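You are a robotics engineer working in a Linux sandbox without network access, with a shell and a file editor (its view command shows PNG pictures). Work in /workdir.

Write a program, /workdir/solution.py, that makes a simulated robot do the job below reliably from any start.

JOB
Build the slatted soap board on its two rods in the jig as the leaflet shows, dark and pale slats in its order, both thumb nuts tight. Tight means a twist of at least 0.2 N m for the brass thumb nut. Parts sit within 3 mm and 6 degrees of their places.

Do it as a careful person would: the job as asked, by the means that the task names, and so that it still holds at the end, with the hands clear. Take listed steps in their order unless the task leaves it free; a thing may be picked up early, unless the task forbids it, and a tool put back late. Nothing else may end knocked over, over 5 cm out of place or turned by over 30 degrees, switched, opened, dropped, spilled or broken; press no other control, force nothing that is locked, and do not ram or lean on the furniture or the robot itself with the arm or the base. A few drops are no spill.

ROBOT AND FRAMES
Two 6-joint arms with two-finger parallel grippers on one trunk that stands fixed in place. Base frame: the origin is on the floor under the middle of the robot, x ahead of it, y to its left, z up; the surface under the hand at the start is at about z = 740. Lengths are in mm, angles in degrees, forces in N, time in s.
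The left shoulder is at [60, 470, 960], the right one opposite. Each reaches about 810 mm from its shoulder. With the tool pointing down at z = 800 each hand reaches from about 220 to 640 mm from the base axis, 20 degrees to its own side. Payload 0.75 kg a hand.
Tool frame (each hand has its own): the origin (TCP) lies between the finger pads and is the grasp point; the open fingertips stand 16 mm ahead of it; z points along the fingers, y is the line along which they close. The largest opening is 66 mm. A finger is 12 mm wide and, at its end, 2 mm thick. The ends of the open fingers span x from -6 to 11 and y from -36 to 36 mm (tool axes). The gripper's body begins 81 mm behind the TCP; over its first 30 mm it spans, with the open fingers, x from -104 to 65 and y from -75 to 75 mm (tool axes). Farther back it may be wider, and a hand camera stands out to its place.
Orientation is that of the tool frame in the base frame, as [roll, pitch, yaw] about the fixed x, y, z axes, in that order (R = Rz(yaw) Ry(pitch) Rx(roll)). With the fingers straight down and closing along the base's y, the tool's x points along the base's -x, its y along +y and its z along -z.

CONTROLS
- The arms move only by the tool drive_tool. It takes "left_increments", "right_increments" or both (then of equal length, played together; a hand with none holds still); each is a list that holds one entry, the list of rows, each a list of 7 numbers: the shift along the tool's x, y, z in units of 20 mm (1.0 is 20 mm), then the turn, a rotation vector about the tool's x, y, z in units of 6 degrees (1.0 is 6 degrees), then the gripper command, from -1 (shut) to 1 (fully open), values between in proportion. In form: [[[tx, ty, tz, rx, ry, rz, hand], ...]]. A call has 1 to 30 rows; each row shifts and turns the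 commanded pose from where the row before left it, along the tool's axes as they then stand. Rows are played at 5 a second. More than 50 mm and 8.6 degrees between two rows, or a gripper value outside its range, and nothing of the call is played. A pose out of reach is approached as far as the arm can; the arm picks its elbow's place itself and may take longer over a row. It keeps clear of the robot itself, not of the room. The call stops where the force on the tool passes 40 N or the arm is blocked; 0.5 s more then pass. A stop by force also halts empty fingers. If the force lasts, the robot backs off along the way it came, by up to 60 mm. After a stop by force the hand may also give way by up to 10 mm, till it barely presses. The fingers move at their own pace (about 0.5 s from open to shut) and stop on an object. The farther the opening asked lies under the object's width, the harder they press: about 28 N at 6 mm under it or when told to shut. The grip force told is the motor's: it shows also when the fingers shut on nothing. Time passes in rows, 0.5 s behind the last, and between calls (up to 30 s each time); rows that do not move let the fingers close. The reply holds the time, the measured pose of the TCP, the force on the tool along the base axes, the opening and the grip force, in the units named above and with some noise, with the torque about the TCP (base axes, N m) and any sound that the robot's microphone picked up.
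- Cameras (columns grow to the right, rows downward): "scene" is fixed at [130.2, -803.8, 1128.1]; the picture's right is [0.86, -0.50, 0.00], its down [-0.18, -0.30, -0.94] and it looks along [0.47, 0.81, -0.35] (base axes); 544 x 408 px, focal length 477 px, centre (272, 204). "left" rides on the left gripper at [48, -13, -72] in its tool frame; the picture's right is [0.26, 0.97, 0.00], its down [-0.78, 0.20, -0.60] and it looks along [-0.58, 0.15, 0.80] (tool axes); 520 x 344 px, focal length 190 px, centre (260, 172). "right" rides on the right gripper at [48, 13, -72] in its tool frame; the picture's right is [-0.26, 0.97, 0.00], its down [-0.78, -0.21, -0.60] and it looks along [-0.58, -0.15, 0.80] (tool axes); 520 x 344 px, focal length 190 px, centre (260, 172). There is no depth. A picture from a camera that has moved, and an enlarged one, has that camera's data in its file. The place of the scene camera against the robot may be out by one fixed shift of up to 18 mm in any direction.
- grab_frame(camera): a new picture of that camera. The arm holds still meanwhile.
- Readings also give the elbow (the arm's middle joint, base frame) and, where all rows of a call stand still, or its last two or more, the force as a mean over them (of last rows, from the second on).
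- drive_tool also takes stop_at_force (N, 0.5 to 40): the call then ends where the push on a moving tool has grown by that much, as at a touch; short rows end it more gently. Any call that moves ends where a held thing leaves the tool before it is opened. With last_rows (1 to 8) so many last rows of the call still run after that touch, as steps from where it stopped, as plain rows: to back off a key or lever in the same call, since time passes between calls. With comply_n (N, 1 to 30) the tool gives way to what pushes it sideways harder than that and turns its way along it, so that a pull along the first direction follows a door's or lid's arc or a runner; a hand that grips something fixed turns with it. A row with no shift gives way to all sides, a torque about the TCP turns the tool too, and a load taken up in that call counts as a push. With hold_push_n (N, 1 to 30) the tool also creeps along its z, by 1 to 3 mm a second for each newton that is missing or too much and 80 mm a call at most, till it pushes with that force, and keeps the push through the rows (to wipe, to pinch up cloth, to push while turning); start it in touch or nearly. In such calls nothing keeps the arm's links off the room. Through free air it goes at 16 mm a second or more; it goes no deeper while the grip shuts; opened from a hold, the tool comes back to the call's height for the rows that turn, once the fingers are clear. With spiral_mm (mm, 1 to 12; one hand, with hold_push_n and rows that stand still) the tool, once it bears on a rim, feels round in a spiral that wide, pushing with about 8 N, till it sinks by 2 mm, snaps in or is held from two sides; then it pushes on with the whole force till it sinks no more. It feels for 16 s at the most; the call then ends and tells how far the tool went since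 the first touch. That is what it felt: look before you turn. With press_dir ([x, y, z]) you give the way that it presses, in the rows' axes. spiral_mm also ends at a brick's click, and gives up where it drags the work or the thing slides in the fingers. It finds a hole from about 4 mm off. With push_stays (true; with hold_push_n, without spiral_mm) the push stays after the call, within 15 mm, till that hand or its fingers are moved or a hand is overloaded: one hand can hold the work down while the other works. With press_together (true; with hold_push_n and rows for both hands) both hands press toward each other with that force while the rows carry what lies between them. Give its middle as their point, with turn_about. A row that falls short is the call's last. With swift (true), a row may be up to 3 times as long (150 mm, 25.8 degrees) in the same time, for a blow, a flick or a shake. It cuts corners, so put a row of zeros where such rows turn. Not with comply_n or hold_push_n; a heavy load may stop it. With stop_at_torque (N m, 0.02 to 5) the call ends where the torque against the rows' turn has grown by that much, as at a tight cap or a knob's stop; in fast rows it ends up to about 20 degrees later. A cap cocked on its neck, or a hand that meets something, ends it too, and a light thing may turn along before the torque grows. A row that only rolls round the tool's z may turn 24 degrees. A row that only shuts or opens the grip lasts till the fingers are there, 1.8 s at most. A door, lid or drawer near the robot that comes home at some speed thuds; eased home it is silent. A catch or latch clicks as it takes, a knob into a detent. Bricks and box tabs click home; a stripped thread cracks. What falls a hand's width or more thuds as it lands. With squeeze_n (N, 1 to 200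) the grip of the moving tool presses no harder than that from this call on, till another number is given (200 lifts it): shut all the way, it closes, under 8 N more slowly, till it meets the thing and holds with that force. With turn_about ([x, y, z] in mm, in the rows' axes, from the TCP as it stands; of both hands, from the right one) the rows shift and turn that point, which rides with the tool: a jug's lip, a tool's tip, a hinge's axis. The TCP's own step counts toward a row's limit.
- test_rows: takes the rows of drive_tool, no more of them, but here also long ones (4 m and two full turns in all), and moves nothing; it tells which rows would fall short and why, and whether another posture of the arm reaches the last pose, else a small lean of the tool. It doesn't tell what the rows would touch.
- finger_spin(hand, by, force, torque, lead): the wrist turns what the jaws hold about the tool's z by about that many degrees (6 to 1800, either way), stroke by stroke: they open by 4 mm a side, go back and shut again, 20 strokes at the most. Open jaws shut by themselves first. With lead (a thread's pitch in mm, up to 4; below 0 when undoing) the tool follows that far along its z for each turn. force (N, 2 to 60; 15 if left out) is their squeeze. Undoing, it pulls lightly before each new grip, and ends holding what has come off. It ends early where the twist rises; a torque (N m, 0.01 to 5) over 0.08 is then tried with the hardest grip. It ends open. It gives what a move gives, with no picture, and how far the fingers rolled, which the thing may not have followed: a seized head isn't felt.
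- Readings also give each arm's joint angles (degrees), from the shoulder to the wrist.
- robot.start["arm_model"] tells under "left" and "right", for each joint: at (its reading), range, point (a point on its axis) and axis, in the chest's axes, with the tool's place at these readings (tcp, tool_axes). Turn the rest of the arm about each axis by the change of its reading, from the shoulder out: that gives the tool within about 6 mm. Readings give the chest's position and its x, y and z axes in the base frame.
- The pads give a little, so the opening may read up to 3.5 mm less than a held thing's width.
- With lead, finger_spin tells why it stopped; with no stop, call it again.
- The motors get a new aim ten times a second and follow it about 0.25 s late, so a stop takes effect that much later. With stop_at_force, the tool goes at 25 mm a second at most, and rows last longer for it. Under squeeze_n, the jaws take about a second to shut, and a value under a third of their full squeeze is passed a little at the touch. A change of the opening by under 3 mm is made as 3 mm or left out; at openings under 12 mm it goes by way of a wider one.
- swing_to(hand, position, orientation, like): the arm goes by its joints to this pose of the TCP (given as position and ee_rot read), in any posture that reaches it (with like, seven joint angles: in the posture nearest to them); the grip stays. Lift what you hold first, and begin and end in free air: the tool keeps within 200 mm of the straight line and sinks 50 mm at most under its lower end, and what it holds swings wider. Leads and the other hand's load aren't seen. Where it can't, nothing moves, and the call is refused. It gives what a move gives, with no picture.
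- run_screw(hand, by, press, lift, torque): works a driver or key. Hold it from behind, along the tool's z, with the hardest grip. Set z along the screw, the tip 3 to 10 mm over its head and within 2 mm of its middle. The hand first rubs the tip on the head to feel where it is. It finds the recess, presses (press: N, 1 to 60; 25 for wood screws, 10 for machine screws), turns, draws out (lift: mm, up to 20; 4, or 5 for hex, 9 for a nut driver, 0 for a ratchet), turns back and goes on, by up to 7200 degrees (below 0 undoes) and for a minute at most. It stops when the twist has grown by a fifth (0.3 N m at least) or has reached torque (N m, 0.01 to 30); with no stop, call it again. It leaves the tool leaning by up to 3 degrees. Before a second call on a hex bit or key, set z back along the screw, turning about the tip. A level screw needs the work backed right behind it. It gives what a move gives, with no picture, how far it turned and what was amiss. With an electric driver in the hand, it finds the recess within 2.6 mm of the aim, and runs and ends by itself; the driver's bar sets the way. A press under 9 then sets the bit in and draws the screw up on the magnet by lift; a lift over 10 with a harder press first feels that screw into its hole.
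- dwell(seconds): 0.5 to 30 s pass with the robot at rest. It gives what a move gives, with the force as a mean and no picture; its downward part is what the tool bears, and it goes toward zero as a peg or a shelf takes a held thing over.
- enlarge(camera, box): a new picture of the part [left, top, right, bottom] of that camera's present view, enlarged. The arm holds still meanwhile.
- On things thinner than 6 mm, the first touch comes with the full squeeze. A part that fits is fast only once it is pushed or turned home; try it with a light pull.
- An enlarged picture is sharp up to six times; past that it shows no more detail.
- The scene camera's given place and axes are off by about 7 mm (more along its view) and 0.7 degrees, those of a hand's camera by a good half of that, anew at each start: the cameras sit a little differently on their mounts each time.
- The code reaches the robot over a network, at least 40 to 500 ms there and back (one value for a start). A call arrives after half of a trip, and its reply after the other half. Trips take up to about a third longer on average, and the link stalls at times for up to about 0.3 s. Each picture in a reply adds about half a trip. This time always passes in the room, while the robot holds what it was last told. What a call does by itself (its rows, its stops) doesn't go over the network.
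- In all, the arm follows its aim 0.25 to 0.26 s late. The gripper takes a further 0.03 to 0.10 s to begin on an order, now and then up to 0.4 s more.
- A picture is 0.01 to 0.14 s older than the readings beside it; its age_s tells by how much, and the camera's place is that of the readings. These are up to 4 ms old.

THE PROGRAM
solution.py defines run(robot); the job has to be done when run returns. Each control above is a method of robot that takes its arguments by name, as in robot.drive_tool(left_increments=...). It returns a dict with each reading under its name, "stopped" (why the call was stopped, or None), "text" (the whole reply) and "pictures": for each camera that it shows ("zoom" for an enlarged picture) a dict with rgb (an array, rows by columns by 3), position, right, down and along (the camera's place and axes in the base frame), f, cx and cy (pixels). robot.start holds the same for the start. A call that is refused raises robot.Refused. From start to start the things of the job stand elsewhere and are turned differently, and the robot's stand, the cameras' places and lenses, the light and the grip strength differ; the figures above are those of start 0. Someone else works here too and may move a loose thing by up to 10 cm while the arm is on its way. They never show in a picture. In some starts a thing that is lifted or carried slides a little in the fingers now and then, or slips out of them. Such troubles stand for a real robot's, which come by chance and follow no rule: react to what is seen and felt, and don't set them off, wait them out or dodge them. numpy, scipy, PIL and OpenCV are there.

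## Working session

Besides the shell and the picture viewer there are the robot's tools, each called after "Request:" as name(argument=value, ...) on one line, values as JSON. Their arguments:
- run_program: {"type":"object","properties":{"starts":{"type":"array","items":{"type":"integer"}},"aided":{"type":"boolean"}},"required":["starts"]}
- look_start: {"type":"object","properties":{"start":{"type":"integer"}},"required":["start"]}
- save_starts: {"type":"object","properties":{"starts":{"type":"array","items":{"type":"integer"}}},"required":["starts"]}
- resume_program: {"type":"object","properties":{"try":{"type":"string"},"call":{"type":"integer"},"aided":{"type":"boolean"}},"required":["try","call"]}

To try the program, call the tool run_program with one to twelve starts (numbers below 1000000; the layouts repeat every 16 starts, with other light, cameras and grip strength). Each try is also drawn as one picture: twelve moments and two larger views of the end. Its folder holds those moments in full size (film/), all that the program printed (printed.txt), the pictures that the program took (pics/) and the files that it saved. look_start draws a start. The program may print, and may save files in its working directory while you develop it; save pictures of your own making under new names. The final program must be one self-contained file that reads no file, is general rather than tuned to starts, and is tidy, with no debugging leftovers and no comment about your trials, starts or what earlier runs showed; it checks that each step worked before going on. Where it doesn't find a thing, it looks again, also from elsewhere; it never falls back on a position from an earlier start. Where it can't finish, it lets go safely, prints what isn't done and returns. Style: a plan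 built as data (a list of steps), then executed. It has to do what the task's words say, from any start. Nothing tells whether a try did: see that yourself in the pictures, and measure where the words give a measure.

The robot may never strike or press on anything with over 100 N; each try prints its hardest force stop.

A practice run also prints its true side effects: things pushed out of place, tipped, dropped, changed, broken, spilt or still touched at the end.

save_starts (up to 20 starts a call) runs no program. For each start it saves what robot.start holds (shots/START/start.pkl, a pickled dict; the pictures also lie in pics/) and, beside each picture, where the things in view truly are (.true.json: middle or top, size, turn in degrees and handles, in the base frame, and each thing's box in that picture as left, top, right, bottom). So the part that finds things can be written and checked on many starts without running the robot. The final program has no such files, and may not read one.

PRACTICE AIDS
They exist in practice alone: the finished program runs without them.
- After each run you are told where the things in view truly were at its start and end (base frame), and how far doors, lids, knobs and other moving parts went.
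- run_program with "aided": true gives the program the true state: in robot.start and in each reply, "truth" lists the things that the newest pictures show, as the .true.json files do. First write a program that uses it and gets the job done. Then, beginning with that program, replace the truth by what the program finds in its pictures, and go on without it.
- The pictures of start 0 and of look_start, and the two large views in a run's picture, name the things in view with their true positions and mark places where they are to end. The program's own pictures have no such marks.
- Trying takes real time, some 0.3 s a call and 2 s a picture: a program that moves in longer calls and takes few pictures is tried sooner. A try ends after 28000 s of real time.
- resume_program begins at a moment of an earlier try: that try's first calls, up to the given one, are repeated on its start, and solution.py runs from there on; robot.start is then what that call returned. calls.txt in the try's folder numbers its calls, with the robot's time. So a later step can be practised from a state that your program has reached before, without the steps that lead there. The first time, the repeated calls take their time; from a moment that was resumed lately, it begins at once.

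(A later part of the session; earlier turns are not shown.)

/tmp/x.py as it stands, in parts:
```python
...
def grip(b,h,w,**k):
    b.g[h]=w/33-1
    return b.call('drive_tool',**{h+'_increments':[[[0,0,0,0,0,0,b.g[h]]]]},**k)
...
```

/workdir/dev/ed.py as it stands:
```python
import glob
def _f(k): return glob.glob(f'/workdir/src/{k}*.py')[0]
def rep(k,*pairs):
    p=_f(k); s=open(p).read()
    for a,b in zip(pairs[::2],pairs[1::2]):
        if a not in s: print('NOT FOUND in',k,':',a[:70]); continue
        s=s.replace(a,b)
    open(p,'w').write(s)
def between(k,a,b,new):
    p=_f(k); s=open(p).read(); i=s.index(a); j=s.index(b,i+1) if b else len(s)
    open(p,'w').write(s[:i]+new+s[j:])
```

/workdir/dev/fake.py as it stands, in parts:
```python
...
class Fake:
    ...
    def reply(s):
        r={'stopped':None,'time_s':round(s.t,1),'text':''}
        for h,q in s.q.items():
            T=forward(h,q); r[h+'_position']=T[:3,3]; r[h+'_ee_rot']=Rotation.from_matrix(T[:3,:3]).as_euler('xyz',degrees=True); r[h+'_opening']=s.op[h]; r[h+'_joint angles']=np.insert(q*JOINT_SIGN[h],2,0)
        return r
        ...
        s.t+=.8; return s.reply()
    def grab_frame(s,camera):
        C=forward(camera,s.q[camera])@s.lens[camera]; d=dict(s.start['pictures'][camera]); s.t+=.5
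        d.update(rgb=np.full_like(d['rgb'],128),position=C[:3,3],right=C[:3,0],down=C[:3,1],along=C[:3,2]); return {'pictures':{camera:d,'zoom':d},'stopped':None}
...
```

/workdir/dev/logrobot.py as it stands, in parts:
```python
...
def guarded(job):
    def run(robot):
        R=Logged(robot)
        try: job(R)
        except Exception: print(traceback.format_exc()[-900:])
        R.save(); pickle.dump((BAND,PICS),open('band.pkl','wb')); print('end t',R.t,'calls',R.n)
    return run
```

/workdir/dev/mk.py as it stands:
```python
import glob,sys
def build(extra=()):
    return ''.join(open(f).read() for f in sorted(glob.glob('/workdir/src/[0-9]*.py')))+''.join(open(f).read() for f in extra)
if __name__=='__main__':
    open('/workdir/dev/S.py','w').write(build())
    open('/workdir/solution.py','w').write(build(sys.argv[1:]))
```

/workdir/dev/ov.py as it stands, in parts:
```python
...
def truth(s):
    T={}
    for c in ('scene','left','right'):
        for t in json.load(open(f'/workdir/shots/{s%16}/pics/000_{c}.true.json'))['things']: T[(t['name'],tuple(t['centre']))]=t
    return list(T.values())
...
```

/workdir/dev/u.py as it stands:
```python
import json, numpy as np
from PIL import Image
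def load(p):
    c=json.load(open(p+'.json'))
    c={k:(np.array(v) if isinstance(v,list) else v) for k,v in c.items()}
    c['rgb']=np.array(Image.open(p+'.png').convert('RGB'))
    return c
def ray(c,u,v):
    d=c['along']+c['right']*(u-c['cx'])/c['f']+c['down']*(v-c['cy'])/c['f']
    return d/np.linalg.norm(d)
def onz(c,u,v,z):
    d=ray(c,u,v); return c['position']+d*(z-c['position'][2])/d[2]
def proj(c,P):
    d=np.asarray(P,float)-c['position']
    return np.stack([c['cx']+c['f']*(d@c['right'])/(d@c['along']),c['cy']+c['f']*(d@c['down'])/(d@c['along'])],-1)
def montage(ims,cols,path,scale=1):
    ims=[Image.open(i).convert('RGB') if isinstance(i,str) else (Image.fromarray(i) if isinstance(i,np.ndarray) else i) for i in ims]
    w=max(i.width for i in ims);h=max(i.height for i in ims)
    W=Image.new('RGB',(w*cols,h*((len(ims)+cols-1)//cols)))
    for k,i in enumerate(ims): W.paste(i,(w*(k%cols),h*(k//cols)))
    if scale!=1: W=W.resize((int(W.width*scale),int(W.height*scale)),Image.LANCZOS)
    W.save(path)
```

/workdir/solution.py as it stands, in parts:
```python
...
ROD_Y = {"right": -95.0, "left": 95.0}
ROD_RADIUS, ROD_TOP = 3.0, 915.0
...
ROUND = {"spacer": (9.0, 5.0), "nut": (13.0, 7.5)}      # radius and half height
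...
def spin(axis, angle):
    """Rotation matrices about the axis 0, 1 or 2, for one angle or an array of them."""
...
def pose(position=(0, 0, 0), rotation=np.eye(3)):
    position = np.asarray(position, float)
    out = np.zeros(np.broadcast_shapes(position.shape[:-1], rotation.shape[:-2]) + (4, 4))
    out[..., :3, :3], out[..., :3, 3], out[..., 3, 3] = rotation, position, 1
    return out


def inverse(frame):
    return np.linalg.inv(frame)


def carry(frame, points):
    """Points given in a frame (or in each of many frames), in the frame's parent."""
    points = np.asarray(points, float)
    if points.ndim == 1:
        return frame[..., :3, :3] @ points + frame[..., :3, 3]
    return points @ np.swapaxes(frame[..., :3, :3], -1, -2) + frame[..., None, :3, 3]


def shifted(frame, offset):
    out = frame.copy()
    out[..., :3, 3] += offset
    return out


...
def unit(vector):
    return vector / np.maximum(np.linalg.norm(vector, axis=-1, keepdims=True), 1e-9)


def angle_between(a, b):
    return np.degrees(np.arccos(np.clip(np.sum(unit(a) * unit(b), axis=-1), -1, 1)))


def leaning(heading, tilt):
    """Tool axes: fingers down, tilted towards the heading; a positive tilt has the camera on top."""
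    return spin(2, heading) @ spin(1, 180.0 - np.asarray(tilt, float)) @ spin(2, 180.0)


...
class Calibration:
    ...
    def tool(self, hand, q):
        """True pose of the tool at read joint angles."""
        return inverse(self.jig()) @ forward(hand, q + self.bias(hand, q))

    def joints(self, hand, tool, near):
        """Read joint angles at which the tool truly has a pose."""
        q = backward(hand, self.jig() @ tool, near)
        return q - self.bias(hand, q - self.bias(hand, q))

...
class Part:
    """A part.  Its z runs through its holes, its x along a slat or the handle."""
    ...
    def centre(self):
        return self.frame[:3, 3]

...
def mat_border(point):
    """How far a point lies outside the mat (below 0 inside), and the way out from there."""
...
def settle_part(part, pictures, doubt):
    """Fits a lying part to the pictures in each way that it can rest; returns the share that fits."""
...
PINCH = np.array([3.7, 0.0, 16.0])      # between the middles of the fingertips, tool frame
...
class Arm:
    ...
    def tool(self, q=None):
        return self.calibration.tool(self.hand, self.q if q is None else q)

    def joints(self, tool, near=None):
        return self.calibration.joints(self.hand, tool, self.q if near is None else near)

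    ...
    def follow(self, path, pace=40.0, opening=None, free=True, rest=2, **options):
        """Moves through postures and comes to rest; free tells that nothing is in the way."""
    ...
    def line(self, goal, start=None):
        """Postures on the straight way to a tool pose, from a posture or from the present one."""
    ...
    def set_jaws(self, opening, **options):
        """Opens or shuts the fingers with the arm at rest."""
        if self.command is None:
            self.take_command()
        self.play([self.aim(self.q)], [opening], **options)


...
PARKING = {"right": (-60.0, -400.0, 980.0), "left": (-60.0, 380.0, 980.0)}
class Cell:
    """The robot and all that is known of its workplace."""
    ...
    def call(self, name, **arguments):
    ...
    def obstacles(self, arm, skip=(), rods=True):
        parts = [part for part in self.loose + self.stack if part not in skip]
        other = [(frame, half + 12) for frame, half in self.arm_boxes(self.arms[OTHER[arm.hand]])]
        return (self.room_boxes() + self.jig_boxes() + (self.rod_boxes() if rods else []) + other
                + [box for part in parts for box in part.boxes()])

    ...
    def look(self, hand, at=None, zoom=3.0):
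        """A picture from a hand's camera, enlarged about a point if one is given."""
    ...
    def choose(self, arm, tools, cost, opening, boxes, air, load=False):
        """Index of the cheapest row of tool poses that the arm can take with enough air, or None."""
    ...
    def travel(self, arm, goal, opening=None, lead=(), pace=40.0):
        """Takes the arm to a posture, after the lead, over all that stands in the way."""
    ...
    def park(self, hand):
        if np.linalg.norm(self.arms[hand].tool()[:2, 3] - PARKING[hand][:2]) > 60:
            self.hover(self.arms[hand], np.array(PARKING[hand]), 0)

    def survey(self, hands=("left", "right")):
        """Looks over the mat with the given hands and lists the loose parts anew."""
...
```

```bash
cd /workdir/dev; python3 - <<'EOF'
from ed import *
rep(60,'''        if np.linalg.norm(self.arms[hand].tool()[:2, 3] - PARKING[hand][:2]) > 60:
''','''        if self.arms[hand].tool()[1, 3] / PARKING[hand][1] < 0.7:
''')
EOF
cat > e1.py <<'EOF'


def round_grasps(part, tilts, headings=range(0, 360, 15)):
    radius, half = ROUND[part.kind]
    options = np.array([(flip, heading, tilt) for flip in ((0, 180) if part.kind == "spacer" else (0,))
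                        for heading in headings for tilt in tilts], float)
    axes = leaning(options[:, 1], options[:, 2])
    lean = np.radians(np.abs(options[:, 2]))
    depth = (half + (0.2 if part.kind == "spacer" else -1.5) - 4.75 * np.sin(lean)) / np.cos(lean)
    tips = 1.5 * Z + depth[:, None] * axes[:, :, 2]
    return options, part.frame @ pose(rotation=spin(0, options[:, 0])) @ pose(tips, axes) @ pose(-PINCH)

def settle(arm, goal, point, tol, tries=3, log=None):
    for k in range(tries+1):
        e = carry(goal, point) - carry(arm.tool(), point)
        if log: print('  ',log, k, e)
        if np.all(np.abs(e) < tol) or k==tries: return
        arm.follow(arm.line(goal), 20)

def job(R):
    c=Cell(R); t=time.time(); c.survey(); print('survey',R.t,time.time()-t,[(k,sum(p.kind==k for p in c.loose)) for k in('slat','handle','nut','spacer')])
    R.notes.append(('loose',[(p.kind,p.shade,p.frame.copy()) for p in c.loose]))
    arm=c.arms['right']
    def above(part,rise=30):
        opt,tools=round_grasps(part,range(-40,50,5)); op=2*ROUND[part.kind][0]+14
        k=c.choose(arm,np.stack([tools,shifted(tools,rise*Z)],1),((opt[:,2]-38)/10)**2,op,c.obstacles(arm,[part]),0.5)
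        if k is None: print('no grasp',part.centre); return None
        c.travel(arm,arm.joints(shifted(tools[k],rise*Z)),op,lead=arm.line(shifted(arm.tool(),Z*25)) if arm.tool()[2,3]<850 else ())
        g=inverse(part.frame)@tools[k]
        a=c.look('right'); b=c.look('right',part.centre); c0=part.centre.copy(); sh=settle_part(part,[b],2.)
        print(part.kind,opt[k],c0,'->',part.centre,'tilt %.0f share %.2f'%(angle_between(part.frame[:3,2],Z),sh),a.counts.tolist())
        return tools[k][:3,:3],op
    nuts=[p for p in c.loose if p.kind=='nut']; sp=[p for p in c.loose if p.kind=='spacer']
    for p in nuts[:2]+[p for p in sp if angle_between(p.frame[:3,2],Z)>10][:1]:
        try: above(p)
        except Trouble as e: print(e)
    part=min(sp,key=lambda p:np.linalg.norm(p.centre-[-50,-250,753])); Rg,op=above(part)
    opt,tools=round_grasps(part,range(20,50,2),range(0,360,3)); k=np.argmin(np.linalg.norm(tools[:,:3,:3]-Rg,axis=(1,2))); goal=tools[k]
    arm.follow(arm.line(goal),20); settle(arm,goal,PINCH,.8,2,'down')
    c.look('right',part.centre)
    arm.set_jaws(0); print('shut',arm.opening); c.loose.remove(part); arm.load=part; arm.grip=inverse(arm.tool())@part.frame; arm.grip[1,3]=0
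    opt=np.array([(h,az) for h in range(0,360,5) for az in (0,)]); y=ROD_Y['right']
    T=pose([0,y,ROD_TOP+5+6],spin(2,opt[:,0]))@inverse(arm.grip)
    k=c.choose(arm,np.stack([T,shifted(T,-70*Z)],1),np.zeros(len(T)),26,c.obstacles(arm),1.)
    goal=T[k]; fw=unit(goal[:3,2]*[1,1,0])
    c.travel(arm,arm.joints(shifted(goal,-22*fw)),lead=arm.line(shifted(arm.tool(),Z*30)))
    a=c.look('right'); print('rod',arm.q,a.counts.tolist(),arm.opening); c.look('right',np.array([0,y,ROD_TOP])-10*fw)
    arm.follow(arm.line(goal),20); settle(arm,goal,arm.grip[:3,3],.4,3,'over')
    c.look('right',arm.load.centre,4)
    arm.follow(arm.line(shifted(goal,-20*Z)),8,free=False); print('depth',arm.load.centre-[0,y,ROD_TOP],c.reply['right_contact_force'])
    c.look('right',arm.load.centre,4); c.call('grab_frame',camera='scene')
run=guarded(job)
EOF
python3 mk.py logrobot.py e1.py; cat > dry.py <<'EOF'
import sys,importlib.util,os
from fake import *
sp=importlib.util.spec_from_file_location('sol','/workdir/solution.py'); m=importlib.util.module_from_spec(sp); sys.modules['sol']=m; sp.loader.exec_module(m)
import ov,tcal
def true_parts(n):
    off=np.r_[np.add([528,-100],tcal.SHIFT[n%16]),0]; out=[]
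    for t in ov.truth(n):
        k={'slat s':'spacer','brass ':'nut','steel ':'handle'}.get(t['name'][:6],'slat'); c=t['centre']-off-[0,0,15*(k=='handle')]
        if k in ROUND: o=mat_border(c)[1]; Rm=spin(2,np.degrees(np.arctan2(o[1],o[0])))@spin(1,t['tilt'])
        else: Rm=spin(2,t['yaw'])@spin(0,-t['tilt'])
        out.append(m.Part(k,pose(c,Rm),t['name'][:4] if k=='slat' else ''))
    return out
if __name__=='__main__':
  os.chdir('/tmp')
  for n in map(int,sys.argv[1:]):
    m.find_parts=lambda *a:true_parts(n); m.settle_part=lambda *a:1.; m.run(Fake(n))
EOF
sed -i "s/s.op\[h\]; r\[h+'_joint angles'\]/s.op[h]; r[h+'_contact_force']=[0,0,0]; r[h+'_joint angles']/; s/    def grab_frame(s,camera):/    def grab_frame(s,camera):\n        if camera=='scene': return {'pictures':{},'stopped':None}/" fake.py; python3 dry.py 6
```

```text
survey 33.8 1.96779203414917 [('slat', 5), ('handle', 1), ('nut', 2), ('spacer', 8)]
nut [  0. 150.  40.] [-188. -167.  755.] -> [-188. -167.  755.] tilt 0 share 1.00 [[0, 22], [0, 32], [0, 34], [0, 104]]
nut [  0. 120.  40.] [-182. -269.  755.] -> [-182. -269.  755.] tilt 0 share 1.00 [[0, 43], [0, 0], [0, 0], [0, 104]]
no grasp [ 138. -351.  749.]
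spacer [ 0. 45. 40.] [ -36. -267.  753.] -> [ -36. -267.  753.] tilt 0 share 1.00 [[0, 65], [0, 0], [0, 0], [0, 104]]
   down 0 [0.05 0.03 0.07]
shut 0.0
rod [ 46.01  41.96  58.12 -37.75  69.78 -96.16] [[0, 167], [0, 12], [0, 2], [0, 95]] 0.0
   over 0 [-0.01 -0.01 -0.04]
depth [ 0.01  0.01 -8.94] [0, 0, 0]
end t 58.1 calls 37
```

Request:
run_program(starts=[0,4,6,7,8,10,11,15])

```text
start 0: the program ran to its end; ended at 70 s after 44 calls; force stops 0; side effects: db spacera is still touched; picture: runs/007_start0/film.png
truly, at the start (base frame, mm): slat spacer middle [566.0, -183.0, 753.0], turned -103.0 degrees; slat spacer middle [631.0, -432.0, 753.0], turned -103.0 degrees; pale ash slat middle [498.0, 193.0, 757.0], turned 0.0 degrees; slat spacer middle [414.0, -408.0, 753.0], turned 113.0 degrees; slat spacer middle [647.0, -240.0, 753.0], turned -4.0 degrees; dark teak slat middle [498.0, 85.0, 757.0], turned 0.0 degrees; slat spacer middle [329.0, -202.0, 749.0], turned 120.0 degrees; slat spacer middle [651.0, -345.0, 753.0], turned 11.0 degrees; dark teak slat middle [571.0, 348.0, 749.0], turned 1.0 degrees; slat spacer middle [501.0, -290.0, 753.0], turned -94.0 degrees; slat spacer middle [540.0, -399.0, 753.0], turned -97.0 degrees; pale ash slat middle [498.0, 247.0, 757.0], turned 0.0 degrees; slat spacer middle [577.0, -373.0, 753.0], turned 122.0 degrees; slat spacer middle [628.0, -128.0, 753.0], turned -8.0 degrees; dark teak slat middle [498.0, 139.0, 757.0], turned 0.0 degrees; steel hanging handle middle [421.0, -127.0, 763.0], turned 114.0 degrees
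truly, at the end (base frame, mm): slat spacer middle [566.0, -183.0, 753.0], turned -103.0 degrees; slat spacer middle [631.0, -432.0, 753.0], turned -103.0 degrees; pale ash slat middle [498.0, 193.0, 757.0], turned 0.0 degrees; slat spacer middle [414.0, -408.0, 753.0], turned 113.0 degrees; slat spacer middle [647.0, -240.0, 753.0], turned -4.0 degrees; dark teak slat middle [498.0, 85.0, 757.0], turned 0.0 degrees; slat spacer middle [329.0, -202.0, 749.0], turned 120.0 degrees; slat spacer middle [651.0, -345.0, 753.0], turned 11.0 degrees; dark teak slat middle [571.0, 348.0, 749.0], turned 1.0 degrees; slat spacer middle [529.0, -195.0, 908.0], turned -116.0 degrees; slat spacer middle [540.0, -399.0, 753.0], turned -97.0 degrees; pale ash slat middle [498.0, 247.0, 757.0], turned 0.0 degrees; slat spacer middle [577.0, -373.0, 753.0], turned 122.0 degrees; slat spacer middle [628.0, -128.0, 753.0], turned -8.0 degrees; dark teak slat middle [498.0, 139.0, 757.0], turned 0.0 degrees; steel hanging handle middle [421.0, -127.0, 763.0], turned 114.0 degrees
survey 31.4 190.59071230888367 [('slat', 5), ('handle', 1), ('nut', 2), ('spacer', 11)]
nut [ 0. 45. 35.] [ -30.32 -297.88  753.89] -> [ -30.68 -297.97  754.19] tilt 1 share 0.69 [[67, 67], [0, 0], [0, 0], [93, 104]]
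nut [  0. 105.  40.] [-187.   -309.8   756.59] -> [-185.81 -308.35  753.24] tilt 17 share 0.79 [[73, 74], [0, 0], [0, 0], [93, 104]]
spacer [ 0. 45. 40.] [-198.58 -102.02  750.04] -> [-200.43 -102.46  749.1 ] tilt 35 share 0.67 [[82, 86], [5, 5], [0, 0], [58, 104]]
spacer [  0. 120.  40.] [ -26.95 -190.67  753.88] -> [ -27.01 -189.37  753.17] tilt 0 share 0.50 [[34, 36], [22, 23], [15, 19], [73, 104]]
   down 0 [1.36 1.25 0.37]
   down 1 [-0.18  0.72  0.21]
shut 18.2
rod [13.95 39.23 64.89 39.42 80.12 76.11] [[89, 89], [80, 80], [80, 88], [87, 104]] 18.2
   over 0 [-1.07 -0.46  2.35]
   over 1 [2.01 0.13 1.94]
   over 2 [-1.4   0.82 -1.34]
   over 3 [ 1.92 -0.09  1.05]
depth [ 1.07 -0.39 -7.44] [0.5, 0.0, -0.7]
end t 69.5 calls 44

start 4: the program ran to its end; ended at 78 s after 43 calls; force stops 0; side effects: db spacera is still touched; picture: runs/007_start4/film.png
truly, at the start (base frame, mm): slat spacer middle [342.0, -300.0, 753.0], turned 157.0 degrees; slat spacer middle [614.0, -326.0, 750.0], turned 46.0 degrees; pale ash slat middle [448.0, 143.0, 757.0], turned 0.0 degrees; slat spacer middle [475.0, -441.0, 753.0], turned 157.0 degrees; slat spacer middle [585.0, -155.0, 753.0], turned -41.0 degrees; dark teak slat middle [445.0, 20.0, 757.0], turned -177.0 degrees; slat spacer middle [356.0, -433.0, 753.0], turned 53.0 degrees; slat spacer middle [318.0, -465.0, 753.0], turned 99.0 degrees; dark teak slat middle [448.0, 251.0, 757.0], turned 0.0 degrees; slat spacer middle [571.0, -351.0, 753.0], turned 141.0 degrees; slat spacer middle [306.0, -374.0, 753.0], turned 144.0 degrees; pale ash slat middle [448.0, 197.0, 757.0], turned 0.0 degrees; slat spacer middle [295.0, -291.0, 753.0], turned -104.0 degrees; slat spacer middle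 [519.0, -127.0, 753.0], turned 24.0 degrees; dark teak slat middle [448.0, 89.0, 757.0], turned 0.0 degrees; steel hanging handle middle [358.0, -150.0, 763.0], turned -90.0 degrees
truly, at the end (base frame, mm): slat spacer middle [342.0, -300.0, 753.0], turned 157.0 degrees; slat spacer middle [614.0, -326.0, 750.0], turned 46.0 degrees; pale ash slat middle [448.0, 143.0, 757.0], turned 0.0 degrees; slat spacer middle [485.0, -245.0, 920.0], turned -164.0 degrees; slat spacer middle [585.0, -155.0, 753.0], turned -41.0 degrees; dark teak slat middle [445.0, 20.0, 757.0], turned -177.0 degrees; slat spacer middle [356.0, -433.0, 753.0], turned 54.0 degrees; slat spacer middle [318.0, -465.0, 753.0], turned 99.0 degrees; dark teak slat middle [448.0, 251.0, 757.0], turned 0.0 degrees; slat spacer middle [571.0, -351.0, 753.0], turned 141.0 degrees; slat spacer middle [306.0, -374.0, 753.0], turned 144.0 degrees; pale ash slat middle [448.0, 197.0, 757.0], turned 0.0 degrees; slat spacer middle [295.0, -291.0, 753.0], turned -104.0 degrees; slat spacer middle [519.0, -127.0, 753.0], turned 25.0 degrees; dark teak slat middle [448.0, 89.0, 757.0], turned 0.0 degrees; steel hanging handle middle [358.0, -150.0, 763.0], turned -90.0 degrees
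survey 34.2 197.21306538581848 [('slat', 3), ('handle', 1), ('nut', 2), ('spacer', 11)]
nut [ 0. 30. 40.] [ 139.32 -228.4   751.84] -> [ 142.59 -228.03  753.41] tilt 36 share 0.56 [[72, 81], [58, 58], [50, 50], [59, 104]]
nut [  0. 285.  40.] [-167.12  -31.27  754.91] -> [-166.81  -32.64  754.2 ] tilt 1 share 0.67 [[35, 36], [0, 0], [0, 0], [57, 104]]
no grasp [ 136.33 -176.71  749.82]
spacer [  0. 135.  40.] [  -2.27 -291.06  753.69] -> [  -1.68 -291.59  753.14] tilt 0 share 0.46 [[28, 29], [35, 35], [25, 25], [64, 104]]
   down 0 [ 0.78 -0.42 -0.  ]
shut 18.9
rod [  9.69  17.14 100.6   43.84  60.87  77.9 ] [[100, 100], [80, 80], [73, 89], [91, 104]] 18.9
   over 0 [-0.2  1.3  0.8]
   over 1 [0.78 0.57 0.8 ]
   over 2 [-0.48  0.49 -0.22]
   over 3 [-0.54  0.27  0.27]
depth [7.09 0.52 5.29] [2.0, -0.2, 9.8]
end t 77.0 calls 43

start 6: the program ran to its end; ended at 60 s after 40 calls; force stops 0; side effects: db spacerb is still touched; picture: runs/007_start6/film.png
truly, at the start (base frame, mm): slat spacer middle [504.0, -247.0, 753.0], turned -162.0 degrees; slat spacer middle [706.0, -269.0, 753.0], turned -6.0 degrees; pale ash slat middle [548.0, 243.0, 757.0], turned 0.0 degrees; slat spacer middle [649.0, -404.0, 753.0], turned 151.0 degrees; dark teak slat middle [548.0, 135.0, 757.0], turned 0.0 degrees; slat spacer middle [716.0, -401.0, 749.0], turned 47.0 degrees; slat spacer middle [651.0, -321.0, 753.0], turned -120.0 degrees; dark teak slat middle [548.0, 351.0, 757.0], turned 0.0 degrees; slat spacer middle [542.0, -317.0, 753.0], turned 115.0 degrees; pale ash slat middle [548.0, 297.0, 757.0], turned 0.0 degrees; slat spacer middle [613.0, -336.0, 753.0], turned -17.0 degrees; slat spacer middle [657.0, -234.0, 753.0], turned -58.0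 degrees; dark teak slat middle [548.0, 189.0, 757.0], turned 0.0 degrees; steel hanging handle middle [458.0, -50.0, 763.0], turned -90.0 degrees; brass thumb nut middle [390.0, -217.0, 755.0], turned -131.0 degrees; brass thumb nut middle [396.0, -319.0, 755.0], turned 104.0 degrees
truly, at the end (base frame, mm): slat spacer middle [504.0, -247.0, 753.0], turned -162.0 degrees; slat spacer middle [706.0, -269.0, 753.0], turned -6.0 degrees; pale ash slat middle [548.0, 243.0, 757.0], turned 0.0 degrees; slat spacer middle [649.0, -404.0, 753.0], turned 151.0 degrees; slat spacer middle [679.0, -153.0, 753.0], turned 37.0 degrees; dark teak slat middle [548.0, 135.0, 757.0], turned 0.0 degrees; slat spacer middle [716.0, -401.0, 749.0], turned 47.0 degrees; slat spacer middle [651.0, -321.0, 753.0], turned -120.0 degrees; dark teak slat middle [548.0, 351.0, 757.0], turned 0.0 degrees; slat spacer middle [630.0, -128.0, 753.0], turned 113.0 degrees; slat spacer middle [579.0, -145.0, 909.0], turned 146.0 degrees; pale ash slat middle [548.0, 297.0, 757.0], turned 0.0 degrees; slat spacer middle [613.0, -336.0, 753.0], turned -17.0 degrees; slat spacer middle [657.0, -234.0, 753.0], turned -58.0 degrees; dark teak slat middle [548.0, 189.0, 757.0], turned 0.0 degrees; steel hanging handle middle [458.0, -50.0, 763.0], turned -90.0 degrees
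survey 30.5 177.4315857887268 [('slat', 5), ('handle', 1), ('nut', 2), ('spacer', 10)]
nut [  0. 120.  40.] [-181.65 -268.16  754.61] -> [-182.52 -268.84  754.16] tilt 1 share 0.72 [[42, 43], [0, 0], [0, 0], [102, 104]]
nut [  0. 135.  40.] [-188.   -167.44  753.82] -> [-186.83 -167.77  753.38] tilt 18 share 0.63 [[13, 22], [37, 37], [24, 24], [92, 104]]
no grasp [ 137.72 -351.67  748.76]
spacer [ 0. 30. 40.] [ -36.02 -267.22  754.32] -> [ -35.36 -266.53  753.19] tilt 1 share 0.50 [[63, 63], [0, 0], [0, 0], [80, 104]]
   down 0 [0.49 0.29 0.09]
shut 17.9
rod [ 46.32  44.72  53.24 -37.18  74.44 -93.64] [[97, 97], [17, 17], [6, 9], [79, 104]] 17.9
   over 0 [-0.93  0.53  0.56]
   over 1 [0.23 0.6  2.46]
   over 2 [-0.34 -0.62  0.75]
   over 3 [-0.27  0.81  0.4 ]
depth [ 0.48 -0.22 -6.53] [-6.5, -7.1, -1.3]
end t 59.5 calls 40

start 7: the program ran to its end; ended at 84 s after 43 calls; force stops 0; side effects: db spacerb is still touched; picture: runs/007_start7/film.png
truly, at the start (base frame, mm): slat spacer middle [645.0, -176.0, 753.0], turned 173.0 degrees; slat spacer middle [617.0, -385.0, 753.0], turned 56.0 degrees; pale ash slat middle [498.0, 193.0, 757.0], turned 0.0 degrees; slat spacer middle [663.0, -454.0, 750.0], turned 29.0 degrees; slat spacer middle [432.0, -247.0, 753.0], turned 89.0 degrees; dark teak slat middle [498.0, 85.0, 757.0], turned 0.0 degrees; slat spacer middle [665.0, -253.0, 749.0], turned -2.0 degrees; slat spacer middle [574.0, -404.0, 753.0], turned -94.0 degrees; dark teak slat middle [500.0, 314.0, 757.0], turned 167.0 degrees; slat spacer middle [618.0, -102.0, 753.0], turned 117.0 degrees; slat spacer middle [525.0, -347.0, 753.0], turned -34.0 degrees; pale ash slat middle [498.0, 247.0, 757.0], turned 0.0 degrees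; slat spacer middle [326.0, -187.0, 749.0], turned 102.0 degrees; slat spacer middle [434.0, -323.0, 753.0], turned -118.0 degrees; dark teak slat middle [498.0, 139.0, 757.0], turned 0.0 degrees; steel hanging handle middle [439.0, -96.0, 763.0], turned -120.0 degrees
truly, at the end (base frame, mm): slat spacer middle [645.0, -176.0, 753.0], turned 173.0 degrees; slat spacer middle [617.0, -385.0, 753.0], turned 56.0 degrees; pale ash slat middle [498.0, 193.0, 757.0], turned 0.0 degrees; slat spacer middle [663.0, -454.0, 750.0], turned 29.0 degrees; dark teak slat middle [498.0, 85.0, 757.0], turned 0.0 degrees; slat spacer middle [665.0, -253.0, 749.0], turned -2.0 degrees; slat spacer middle [574.0, -404.0, 753.0], turned -94.0 degrees; dark teak slat middle [500.0, 314.0, 757.0], turned 167.0 degrees; slat spacer middle [618.0, -102.0, 753.0], turned 117.0 degrees; slat spacer middle [527.0, -196.0, 906.0], turned -4.0 degrees; pale ash slat middle [498.0, 247.0, 757.0], turned 0.0 degrees; slat spacer middle [326.0, -187.0, 749.0], turned 102.0 degrees; slat spacer middle [434.0, -323.0, 753.0], turned -118.0 degrees; dark teak slat middle [498.0, 139.0, 757.0], turned 0.0 degrees; steel hanging handle middle [439.0, -96.0, 763.0], turned -120.0 degrees; brass thumb nut middle [571.0, -45.0, 755.0], turned -42.0 degrees
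survey 38.7 213.96510791778564 [('slat', 5), ('handle', 1), ('nut', 2), ('spacer', 11)]
nut [ 0. 15. 45.] [ 139.44 -303.37  751.86] -> [ 141.9  -303.66  753.32] tilt 29 share 0.56 [[74, 85], [8, 8], [5, 5], [75, 104]]
no grasp [ 43.07  54.2  753.31]
spacer [ 0. 45. 45.] [ 135.8  -354.56  749.43] -> [ 135.66 -352.55  745.49] tilt 0 share 0.52 [[74, 88], [22, 22], [24, 24], [56, 104]]
spacer [  0. 150.  35.] [  -2.81 -246.89  754.04] -> [  -1.78 -247.11  753.16] tilt 0 share 0.41 [[22, 25], [22, 22], [4, 4], [61, 104]]
   down 0 [-0.19  1.05 -1.21]
   down 1 [-0.45  0.68 -1.  ]
   down 2 [-1.87  0.74 -1.01]
shut 17.8
rod [17.45 27.06 82.92 34.64 59.96 96.07] [[80, 80], [68, 68], [57, 74], [92, 104]] 17.8
   over 0 [ 2.11 -1.11 -1.54]
   over 1 [-0.26  0.25 -0.78]
   over 2 [-0.51  0.49 -0.45]
   over 3 [ 0.41 -0.6  -0.67]
depth [ 0.15  0.48 -8.85] [-1.9, 1.3, -0.8]
end t 81.8 calls 43

start 8: the program ran to its end; ended at 68 s after 41 calls; force stops 0; side effects: db spacerb is still touched; picture: runs/007_start8/film.png
truly, at the start (base frame, mm): slat spacer middle [524.0, -205.0, 753.0], turned -51.0 degrees; slat spacer middle [382.0, -297.0, 750.0], turned -176.0 degrees; pale ash slat middle [548.0, 193.0, 757.0], turned 0.0 degrees; slat spacer middle [425.0, -332.0, 753.0], turned -40.0 degrees; slat spacer middle [666.0, -222.0, 753.0], turned 9.0 degrees; dark teak slat middle [548.0, 85.0, 757.0], turned 0.0 degrees; slat spacer middle [701.0, -359.0, 753.0], turned -148.0 degrees; slat spacer middle [423.0, -281.0, 753.0], turned -39.0 degrees; dark teak slat middle [548.0, 301.0, 757.0], turned 0.0 degrees; slat spacer middle [649.0, -77.0, 753.0], turned 89.0 degrees; slat spacer middle [490.0, -419.0, 753.0], turned 29.0 degrees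; pale ash slat middle [548.0, 247.0, 757.0], turned 0.0 degrees; slat spacer middle [405.0, -386.0, 753.0], turned 80.0 degrees; slat spacer middle [520.0, -117.0, 753.0], turned -94.0 degrees; dark teak slat middle [548.0, 139.0, 757.0], turned 0.0 degrees; steel hanging handle middle [458.0, -100.0, 763.0], turned -90.0 degrees
truly, at the end (base frame, mm): slat spacer middle [524.0, -205.0, 753.0], turned -51.0 degrees; slat spacer middle [382.0, -297.0, 750.0], turned -176.0 degrees; pale ash slat middle [548.0, 193.0, 757.0], turned 0.0 degrees; slat spacer middle [425.0, -332.0, 753.0], turned -40.0 degrees; dark teak slat middle [548.0, 85.0, 757.0], turned 0.0 degrees; slat spacer middle [701.0, -359.0, 753.0], turned -148.0 degrees; slat spacer middle [423.0, -281.0, 753.0], turned -39.0 degrees; dark teak slat middle [548.0, 301.0, 757.0], turned 0.0 degrees; slat spacer middle [649.0, -77.0, 753.0], turned 89.0 degrees; slat spacer middle [579.0, -195.0, 906.0], turned 34.0 degrees; pale ash slat middle [548.0, 247.0, 757.0], turned 0.0 degrees; slat spacer middle [405.0, -386.0, 753.0], turned 80.0 degrees; slat spacer middle [520.0, -117.0, 753.0], turned -94.0 degrees; dark teak slat middle [548.0, 139.0, 757.0], turned 0.0 degrees; steel hanging handle middle [458.0, -100.0, 763.0], turned -90.0 degrees; brass thumb nut middle [405.0, -185.0, 755.0], turned 5.0 degrees
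survey 33.6 200.5079369544983 [('slat', 5), ('handle', 1), ('nut', 2), ('spacer', 11)]
no grasp [ 129.45 -191.82  754.19]
nut [  0. 165.  35.] [-172.76  -85.37  753.75] -> [-173.06  -86.06  753.33] tilt 1 share 0.94 [[23, 25], [16, 16], [5, 5], [98, 104]]
spacer [  0. 345.  40.] [-195.35 -196.92  750.28] -> [-193.88 -196.35  749.11] tilt 87 share 0.42 [[49, 53], [0, 2], [0, 0], [54, 104]]
spacer [  0. 180.  40.] [ -88.04 -319.07  753.93] -> [ -89.48 -318.25  753.19] tilt 0 share 0.52 [[28, 32], [0, 0], [0, 0], [94, 104]]
   down 0 [1.04 1.78 0.31]
   down 1 [0.96 0.51 0.02]
   down 2 [0.01 0.78 0.02]
shut 18.7
rod [11.05 43.67 55.11 43.16 79.72 87.19] [[94, 94], [77, 77], [75, 85], [88, 104]] 18.7
   over 0 [-0.17  0.31 -0.6 ]
   over 1 [ 0.18  0.19 -0.09]
depth [ 0.91  0.48 -9.07] [-1.3, -0.1, -1.9]
end t 67.5 calls 41

start 10: the program ran to its end; ended at 72 s after 44 calls; force stops 0; side effects: db spacerb is still touched; picture: runs/007_start10/film.png
truly, at the start (base frame, mm): slat spacer middle [523.0, 4.0, 753.0], turned -65.0 degrees; slat spacer middle [304.0, -182.0, 753.0], turned 32.0 degrees; pale ash slat middle [448.0, 293.0, 757.0], turned 0.0 degrees; slat spacer middle [621.0, -215.0, 749.0], turned 80.0 degrees; slat spacer middle [481.0, -155.0, 753.0], turned -171.0 degrees; dark teak slat middle [448.0, 185.0, 757.0], turned 0.0 degrees; slat spacer middle [541.0, 88.0, 753.0], turned 56.0 degrees; slat spacer middle [619.0, -286.0, 748.0], turned -132.0 degrees; dark teak slat middle [448.0, 401.0, 757.0], turned 0.0 degrees; slat spacer middle [536.0, -90.0, 753.0], turned 0.0 degrees; slat spacer middle [329.0, -232.0, 753.0], turned 54.0 degrees; pale ash slat middle [448.0, 347.0, 757.0], turned 0.0 degrees; slat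 spacer middle [555.0, -269.0, 753.0], turned -134.0 degrees; slat spacer middle [439.0, 26.0, 753.0], turned -103.0 degrees; dark teak slat middle [448.0, 239.0, 757.0], turned 0.0 degrees; steel hanging handle middle [358.0, 0.0, 763.0], turned -90.0 degrees
truly, at the end (base frame, mm): slat spacer middle [523.0, 4.0, 753.0], turned -65.0 degrees; slat spacer middle [304.0, -182.0, 753.0], turned 32.0 degrees; pale ash slat middle [448.0, 293.0, 757.0], turned 0.0 degrees; slat spacer middle [621.0, -215.0, 749.0], turned 80.0 degrees; slat spacer middle [481.0, -155.0, 753.0], turned -171.0 degrees; dark teak slat middle [448.0, 185.0, 757.0], turned 0.0 degrees; slat spacer middle [541.0, 88.0, 753.0], turned 56.0 degrees; slat spacer middle [619.0, -286.0, 745.0], turned -135.0 degrees; dark teak slat middle [448.0, 401.0, 757.0], turned 0.0 degrees; slat spacer middle [536.0, -90.0, 753.0], turned 0.0 degrees; slat spacer middle [478.0, -95.0, 910.0], turned 40.0 degrees; pale ash slat middle [448.0, 347.0, 757.0], turned 0.0 degrees; slat spacer middle [555.0, -269.0, 753.0], turned -134.0 degrees; slat spacer middle [439.0, 26.0, 753.0], turned -103.0 degrees; dark teak slat middle [448.0, 239.0, 757.0], turned 0.0 degrees; steel hanging handle middle [358.0, 0.0, 763.0], turned -90.0 degrees
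survey 32.9 198.21673464775085 [('slat', 5), ('handle', 1), ('nut', 2), ('spacer', 11)]
nut [ 0. 30. 45.] [ 137.56 -334.68  753.42] -> [ 143.61 -335.03  752.84] tilt 33 share 0.56 [[95, 107], [52, 53], [52, 52], [93, 104]]
no grasp [-199.8   -66.11  750.85]
spacer [ 0. 45. 35.] [ 140.17 -285.88  749.12] -> [ 143.65 -283.39  749.16] tilt 28 share 0.49 [[45, 58], [14, 26], [14, 15], [62, 104]]
spacer [  0. 300.  40.] [-148.83 -231.03  753.4 ] -> [-149.61 -232.72  753.48] tilt 1 share 0.57 [[18, 18], [0, 0], [0, 0], [87, 104]]
   down 0 [ 1.43 -0.32  0.35]
   down 1 [ 1.23 -0.41  0.26]
   down 2 [ 0.19 -0.66  0.06]
shut 18.9
rod [24.85 35.22 70.15 43.15 72.23 91.22] [[72, 72], [66, 66], [73, 78], [92, 104]] 18.9
   over 0 [-0.28 -0.7   1.43]
   over 1 [0.35 0.03 2.84]
   over 2 [-0.17 -0.7   0.23]
   over 3 [-0.73 -0.63  2.51]
depth [ 0.78  0.86 -4.51] [4.0, 2.0, 1.2]
end t 71.2 calls 44

start 11: the program ran to its end; ended at 84 s after 44 calls; force stops 0; side effects: db spacera is still touched; picture: runs/007_start11/film.png
truly, at the start (base frame, mm): slat spacer middle [433.0, 21.0, 753.0], turned -102.0 degrees; slat spacer middle [589.0, -323.0, 753.0], turned -56.0 degrees; pale ash slat middle [448.0, 293.0, 757.0], turned 0.0 degrees; slat spacer middle [520.0, -357.0, 753.0], turned -91.0 degrees; slat spacer middle [520.0, -71.0, 753.0], turned -41.0 degrees; dark teak slat middle [448.0, 185.0, 757.0], turned 0.0 degrees; slat spacer middle [355.0, -294.0, 753.0], turned 84.0 degrees; slat spacer middle [291.0, -220.0, 753.0], turned -86.0 degrees; dark teak slat middle [417.0, 428.0, 756.0], turned 10.0 degrees; slat spacer middle [431.0, -113.0, 753.0], turned -27.0 degrees; slat spacer middle [276.0, -27.0, 749.0], turned -87.0 degrees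; pale ash slat middle [448.0, 347.0, 757.0], turned 0.0 degrees; slat spacer middle [303.0, -265.0, 753.0], turned 8.0 degrees; slat spacer middle [465.0, -168.0, 753.0], turned -176.0 degrees; dark teak slat middle [448.0, 239.0, 757.0], turned 0.0 degrees; steel hanging handle middle [347.0, 12.0, 763.0], turned 103.0 degrees
truly, at the end (base frame, mm): slat spacer middle [433.0, 21.0, 753.0], turned -102.0 degrees; slat spacer middle [589.0, -323.0, 753.0], turned -56.0 degrees; pale ash slat middle [448.0, 293.0, 757.0], turned 0.0 degrees; slat spacer middle [520.0, -357.0, 753.0], turned -91.0 degrees; slat spacer middle [520.0, -71.0, 753.0], turned -41.0 degrees; dark teak slat middle [448.0, 185.0, 757.0], turned 0.0 degrees; slat spacer middle [478.0, -94.0, 906.0], turned 110.0 degrees; slat spacer middle [291.0, -220.0, 753.0], turned -86.0 degrees; dark teak slat middle [417.0, 428.0, 756.0], turned 10.0 degrees; slat spacer middle [431.0, -113.0, 753.0], turned -27.0 degrees; slat spacer middle [276.0, -27.0, 749.0], turned -87.0 degrees; pale ash slat middle [448.0, 347.0, 757.0], turned 0.0 degrees; slat spacer middle [303.0, -265.0, 753.0], turned 8.0 degrees; slat spacer middle [465.0, -168.0, 753.0], turned -176.0 degrees; dark teak slat middle [448.0, 239.0, 757.0], turned 0.0 degrees; steel hanging handle middle [347.0, 12.0, 763.0], turned 103.0 degrees
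survey 41.0 240.29399919509888 [('slat', 5), ('handle', 1), ('nut', 2), ('spacer', 11)]
nut [ 0. 60. 40.] [  35.3  -312.75  754.69] -> [  35.62 -312.15  753.78] tilt 1 share 0.58 [[46, 46], [0, 0], [0, 0], [95, 104]]
nut [  0. 135.  40.] [-113.51 -235.11  753.93] -> [-114.66 -234.15  754.26] tilt 0 share 0.56 [[28, 30], [15, 15], [2, 3], [98, 104]]
no grasp [-201.94  -28.    750.31]
spacer [ 0. 30. 40.] [-122.59 -293.78  753.71] -> [-123.52 -295.4   753.18] tilt 0 share 0.50 [[47, 47], [0, 0], [0, 0], [78, 104]]
   down 0 [-1.26  0.94  0.52]
   down 1 [-1.08  1.17  0.44]
   down 2 [0.75 1.01 0.17]
shut 17.7
rod [ 57.66  37.2   66.38 139.86 -73.39  95.93] [[113, 121], [6, 6], [0, 0], [79, 104]] 17.7
   over 0 [ 1.52 -0.46  0.01]
   over 1 [ 0.53 -0.59 -1.85]
   over 2 [-0.12 -0.93 -0.36]
   over 3 [-0.32 -1.26 -0.52]
depth [ 0.23 -0.86 -8.79] [-2.9, -4.1, -1.6]
end t 82.0 calls 44

start 15: the program ran to its end; ended at 95 s after 48 calls; force stops 0; side effects: db spacera is still touched; picture: runs/007_start15/film.png
truly, at the start (base frame, mm): slat spacer middle [449.0, -206.0, 753.0], turned 179.0 degrees; slat spacer middle [366.0, -366.0, 753.0], turned -156.0 degrees; pale ash slat middle [448.0, 243.0, 757.0], turned 0.0 degrees; slat spacer middle [592.0, -433.0, 745.0], turned 138.0 degrees; slat spacer middle [418.0, -133.0, 753.0], turned 158.0 degrees; dark teak slat middle [448.0, 135.0, 757.0], turned 0.0 degrees; slat spacer middle [579.0, -364.0, 753.0], turned -10.0 degrees; slat spacer middle [619.0, -144.0, 749.0], turned -87.0 degrees; dark teak slat middle [544.0, 346.0, 757.0], turned 2.0 degrees; slat spacer middle [539.0, -225.0, 753.0], turned 109.0 degrees; slat spacer middle [293.0, -340.0, 753.0], turned 72.0 degrees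; pale ash slat middle [448.0, 297.0, 757.0], turned 0.0 degrees; slat spacer middle [469.0, -326.0, 753.0], turned 1.0 degrees; slat spacer middle [587.0, -79.0, 753.0], turned 76.0 degrees; dark teak slat middle [448.0, 189.0, 757.0], turned 0.0 degrees; steel hanging handle middle [358.0, -50.0, 763.0], turned -90.0 degrees
truly, at the end (base frame, mm): slat spacer middle [449.0, -206.0, 753.0], turned 179.0 degrees; slat spacer middle [366.0, -366.0, 753.0], turned -156.0 degrees; pale ash slat middle [448.0, 243.0, 757.0], turned 0.0 degrees; slat spacer middle [592.0, -433.0, 745.0], turned 138.0 degrees; slat spacer middle [418.0, -133.0, 753.0], turned 158.0 degrees; dark teak slat middle [448.0, 135.0, 757.0], turned 0.0 degrees; slat spacer middle [579.0, -364.0, 753.0], turned -10.0 degrees; slat spacer middle [619.0, -144.0, 749.0], turned -87.0 degrees; dark teak slat middle [544.0, 346.0, 757.0], turned 2.0 degrees; slat spacer middle [539.0, -225.0, 753.0], turned 109.0 degrees; slat spacer middle [293.0, -340.0, 753.0], turned 72.0 degrees; pale ash slat middle [448.0, 297.0, 757.0], turned 0.0 degrees; slat spacer middle [475.0, -145.0, 904.0], turned -39.0 degrees; slat spacer middle [587.0, -79.0, 753.0], turned 76.0 degrees; dark teak slat middle [448.0, 189.0, 757.0], turned 0.0 degrees; steel hanging handle middle [358.0, -50.0, 763.0], turned -90.0 degrees
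survey 36.5 206.34476280212402 [('slat', 5), ('handle', 1), ('nut', 2), ('spacer', 11)]
nut [  0. 330.  35.] [  97.03 -266.68  753.6 ] -> [  96.96 -266.34  753.84] tilt 1 share 0.72 [[35, 35], [0, 0], [0, 0], [94, 104]]
nut [  0. 120.  40.] [-172.78 -179.99  754.58] -> [-173.25 -179.5   753.68] tilt 1 share 0.68 [[39, 44], [19, 19], [22, 22], [98, 104]]
spacer [ 0. 15. 45.] [141.67 -94.46 749.45] -> [140.86 -93.07 749.09] tilt 92 share 0.81 [[85, 91], [19, 19], [16, 16], [68, 104]]
spacer [  0. 135.  40.] [  -8.9  -275.68  753.83] -> [  -7.56 -275.99  753.16] tilt 0 share 0.50 [[21, 21], [37, 37], [22, 23], [80, 104]]
   down 0 [-1.77  1.74  0.47]
   down 1 [-0.78 -0.17 -0.53]
shut 17.7
rod [ 49.89  14.73 104.79 -43.54  36.99 -99.23] [[212, 212], [42, 42], [29, 29], [87, 104]] 17.7
   over 0 [ 1.74 -1.31  0.79]
   over 1 [-0.79 -1.87 -1.7 ]
   over 2 [ 0.87 -0.75  0.29]
   over 3 [-0.25 -0.62 -0.55]
depth [ -0.97   0.02 -12.  ] [-3.7, -3.5, -1.3]
end t 94.5 calls 48
```

```bash
cd /workdir/dev; python3 -c "
import u,glob
fs=[]
for s in (0,4,10):
    z=sorted(glob.glob(f'../runs/007_start{s}/pics/*zoom.png')); fs+=z[:2]+z[-4:]
u.montage(fs,3,'/tmp/a.png')
"
```

```text
(no output)
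```

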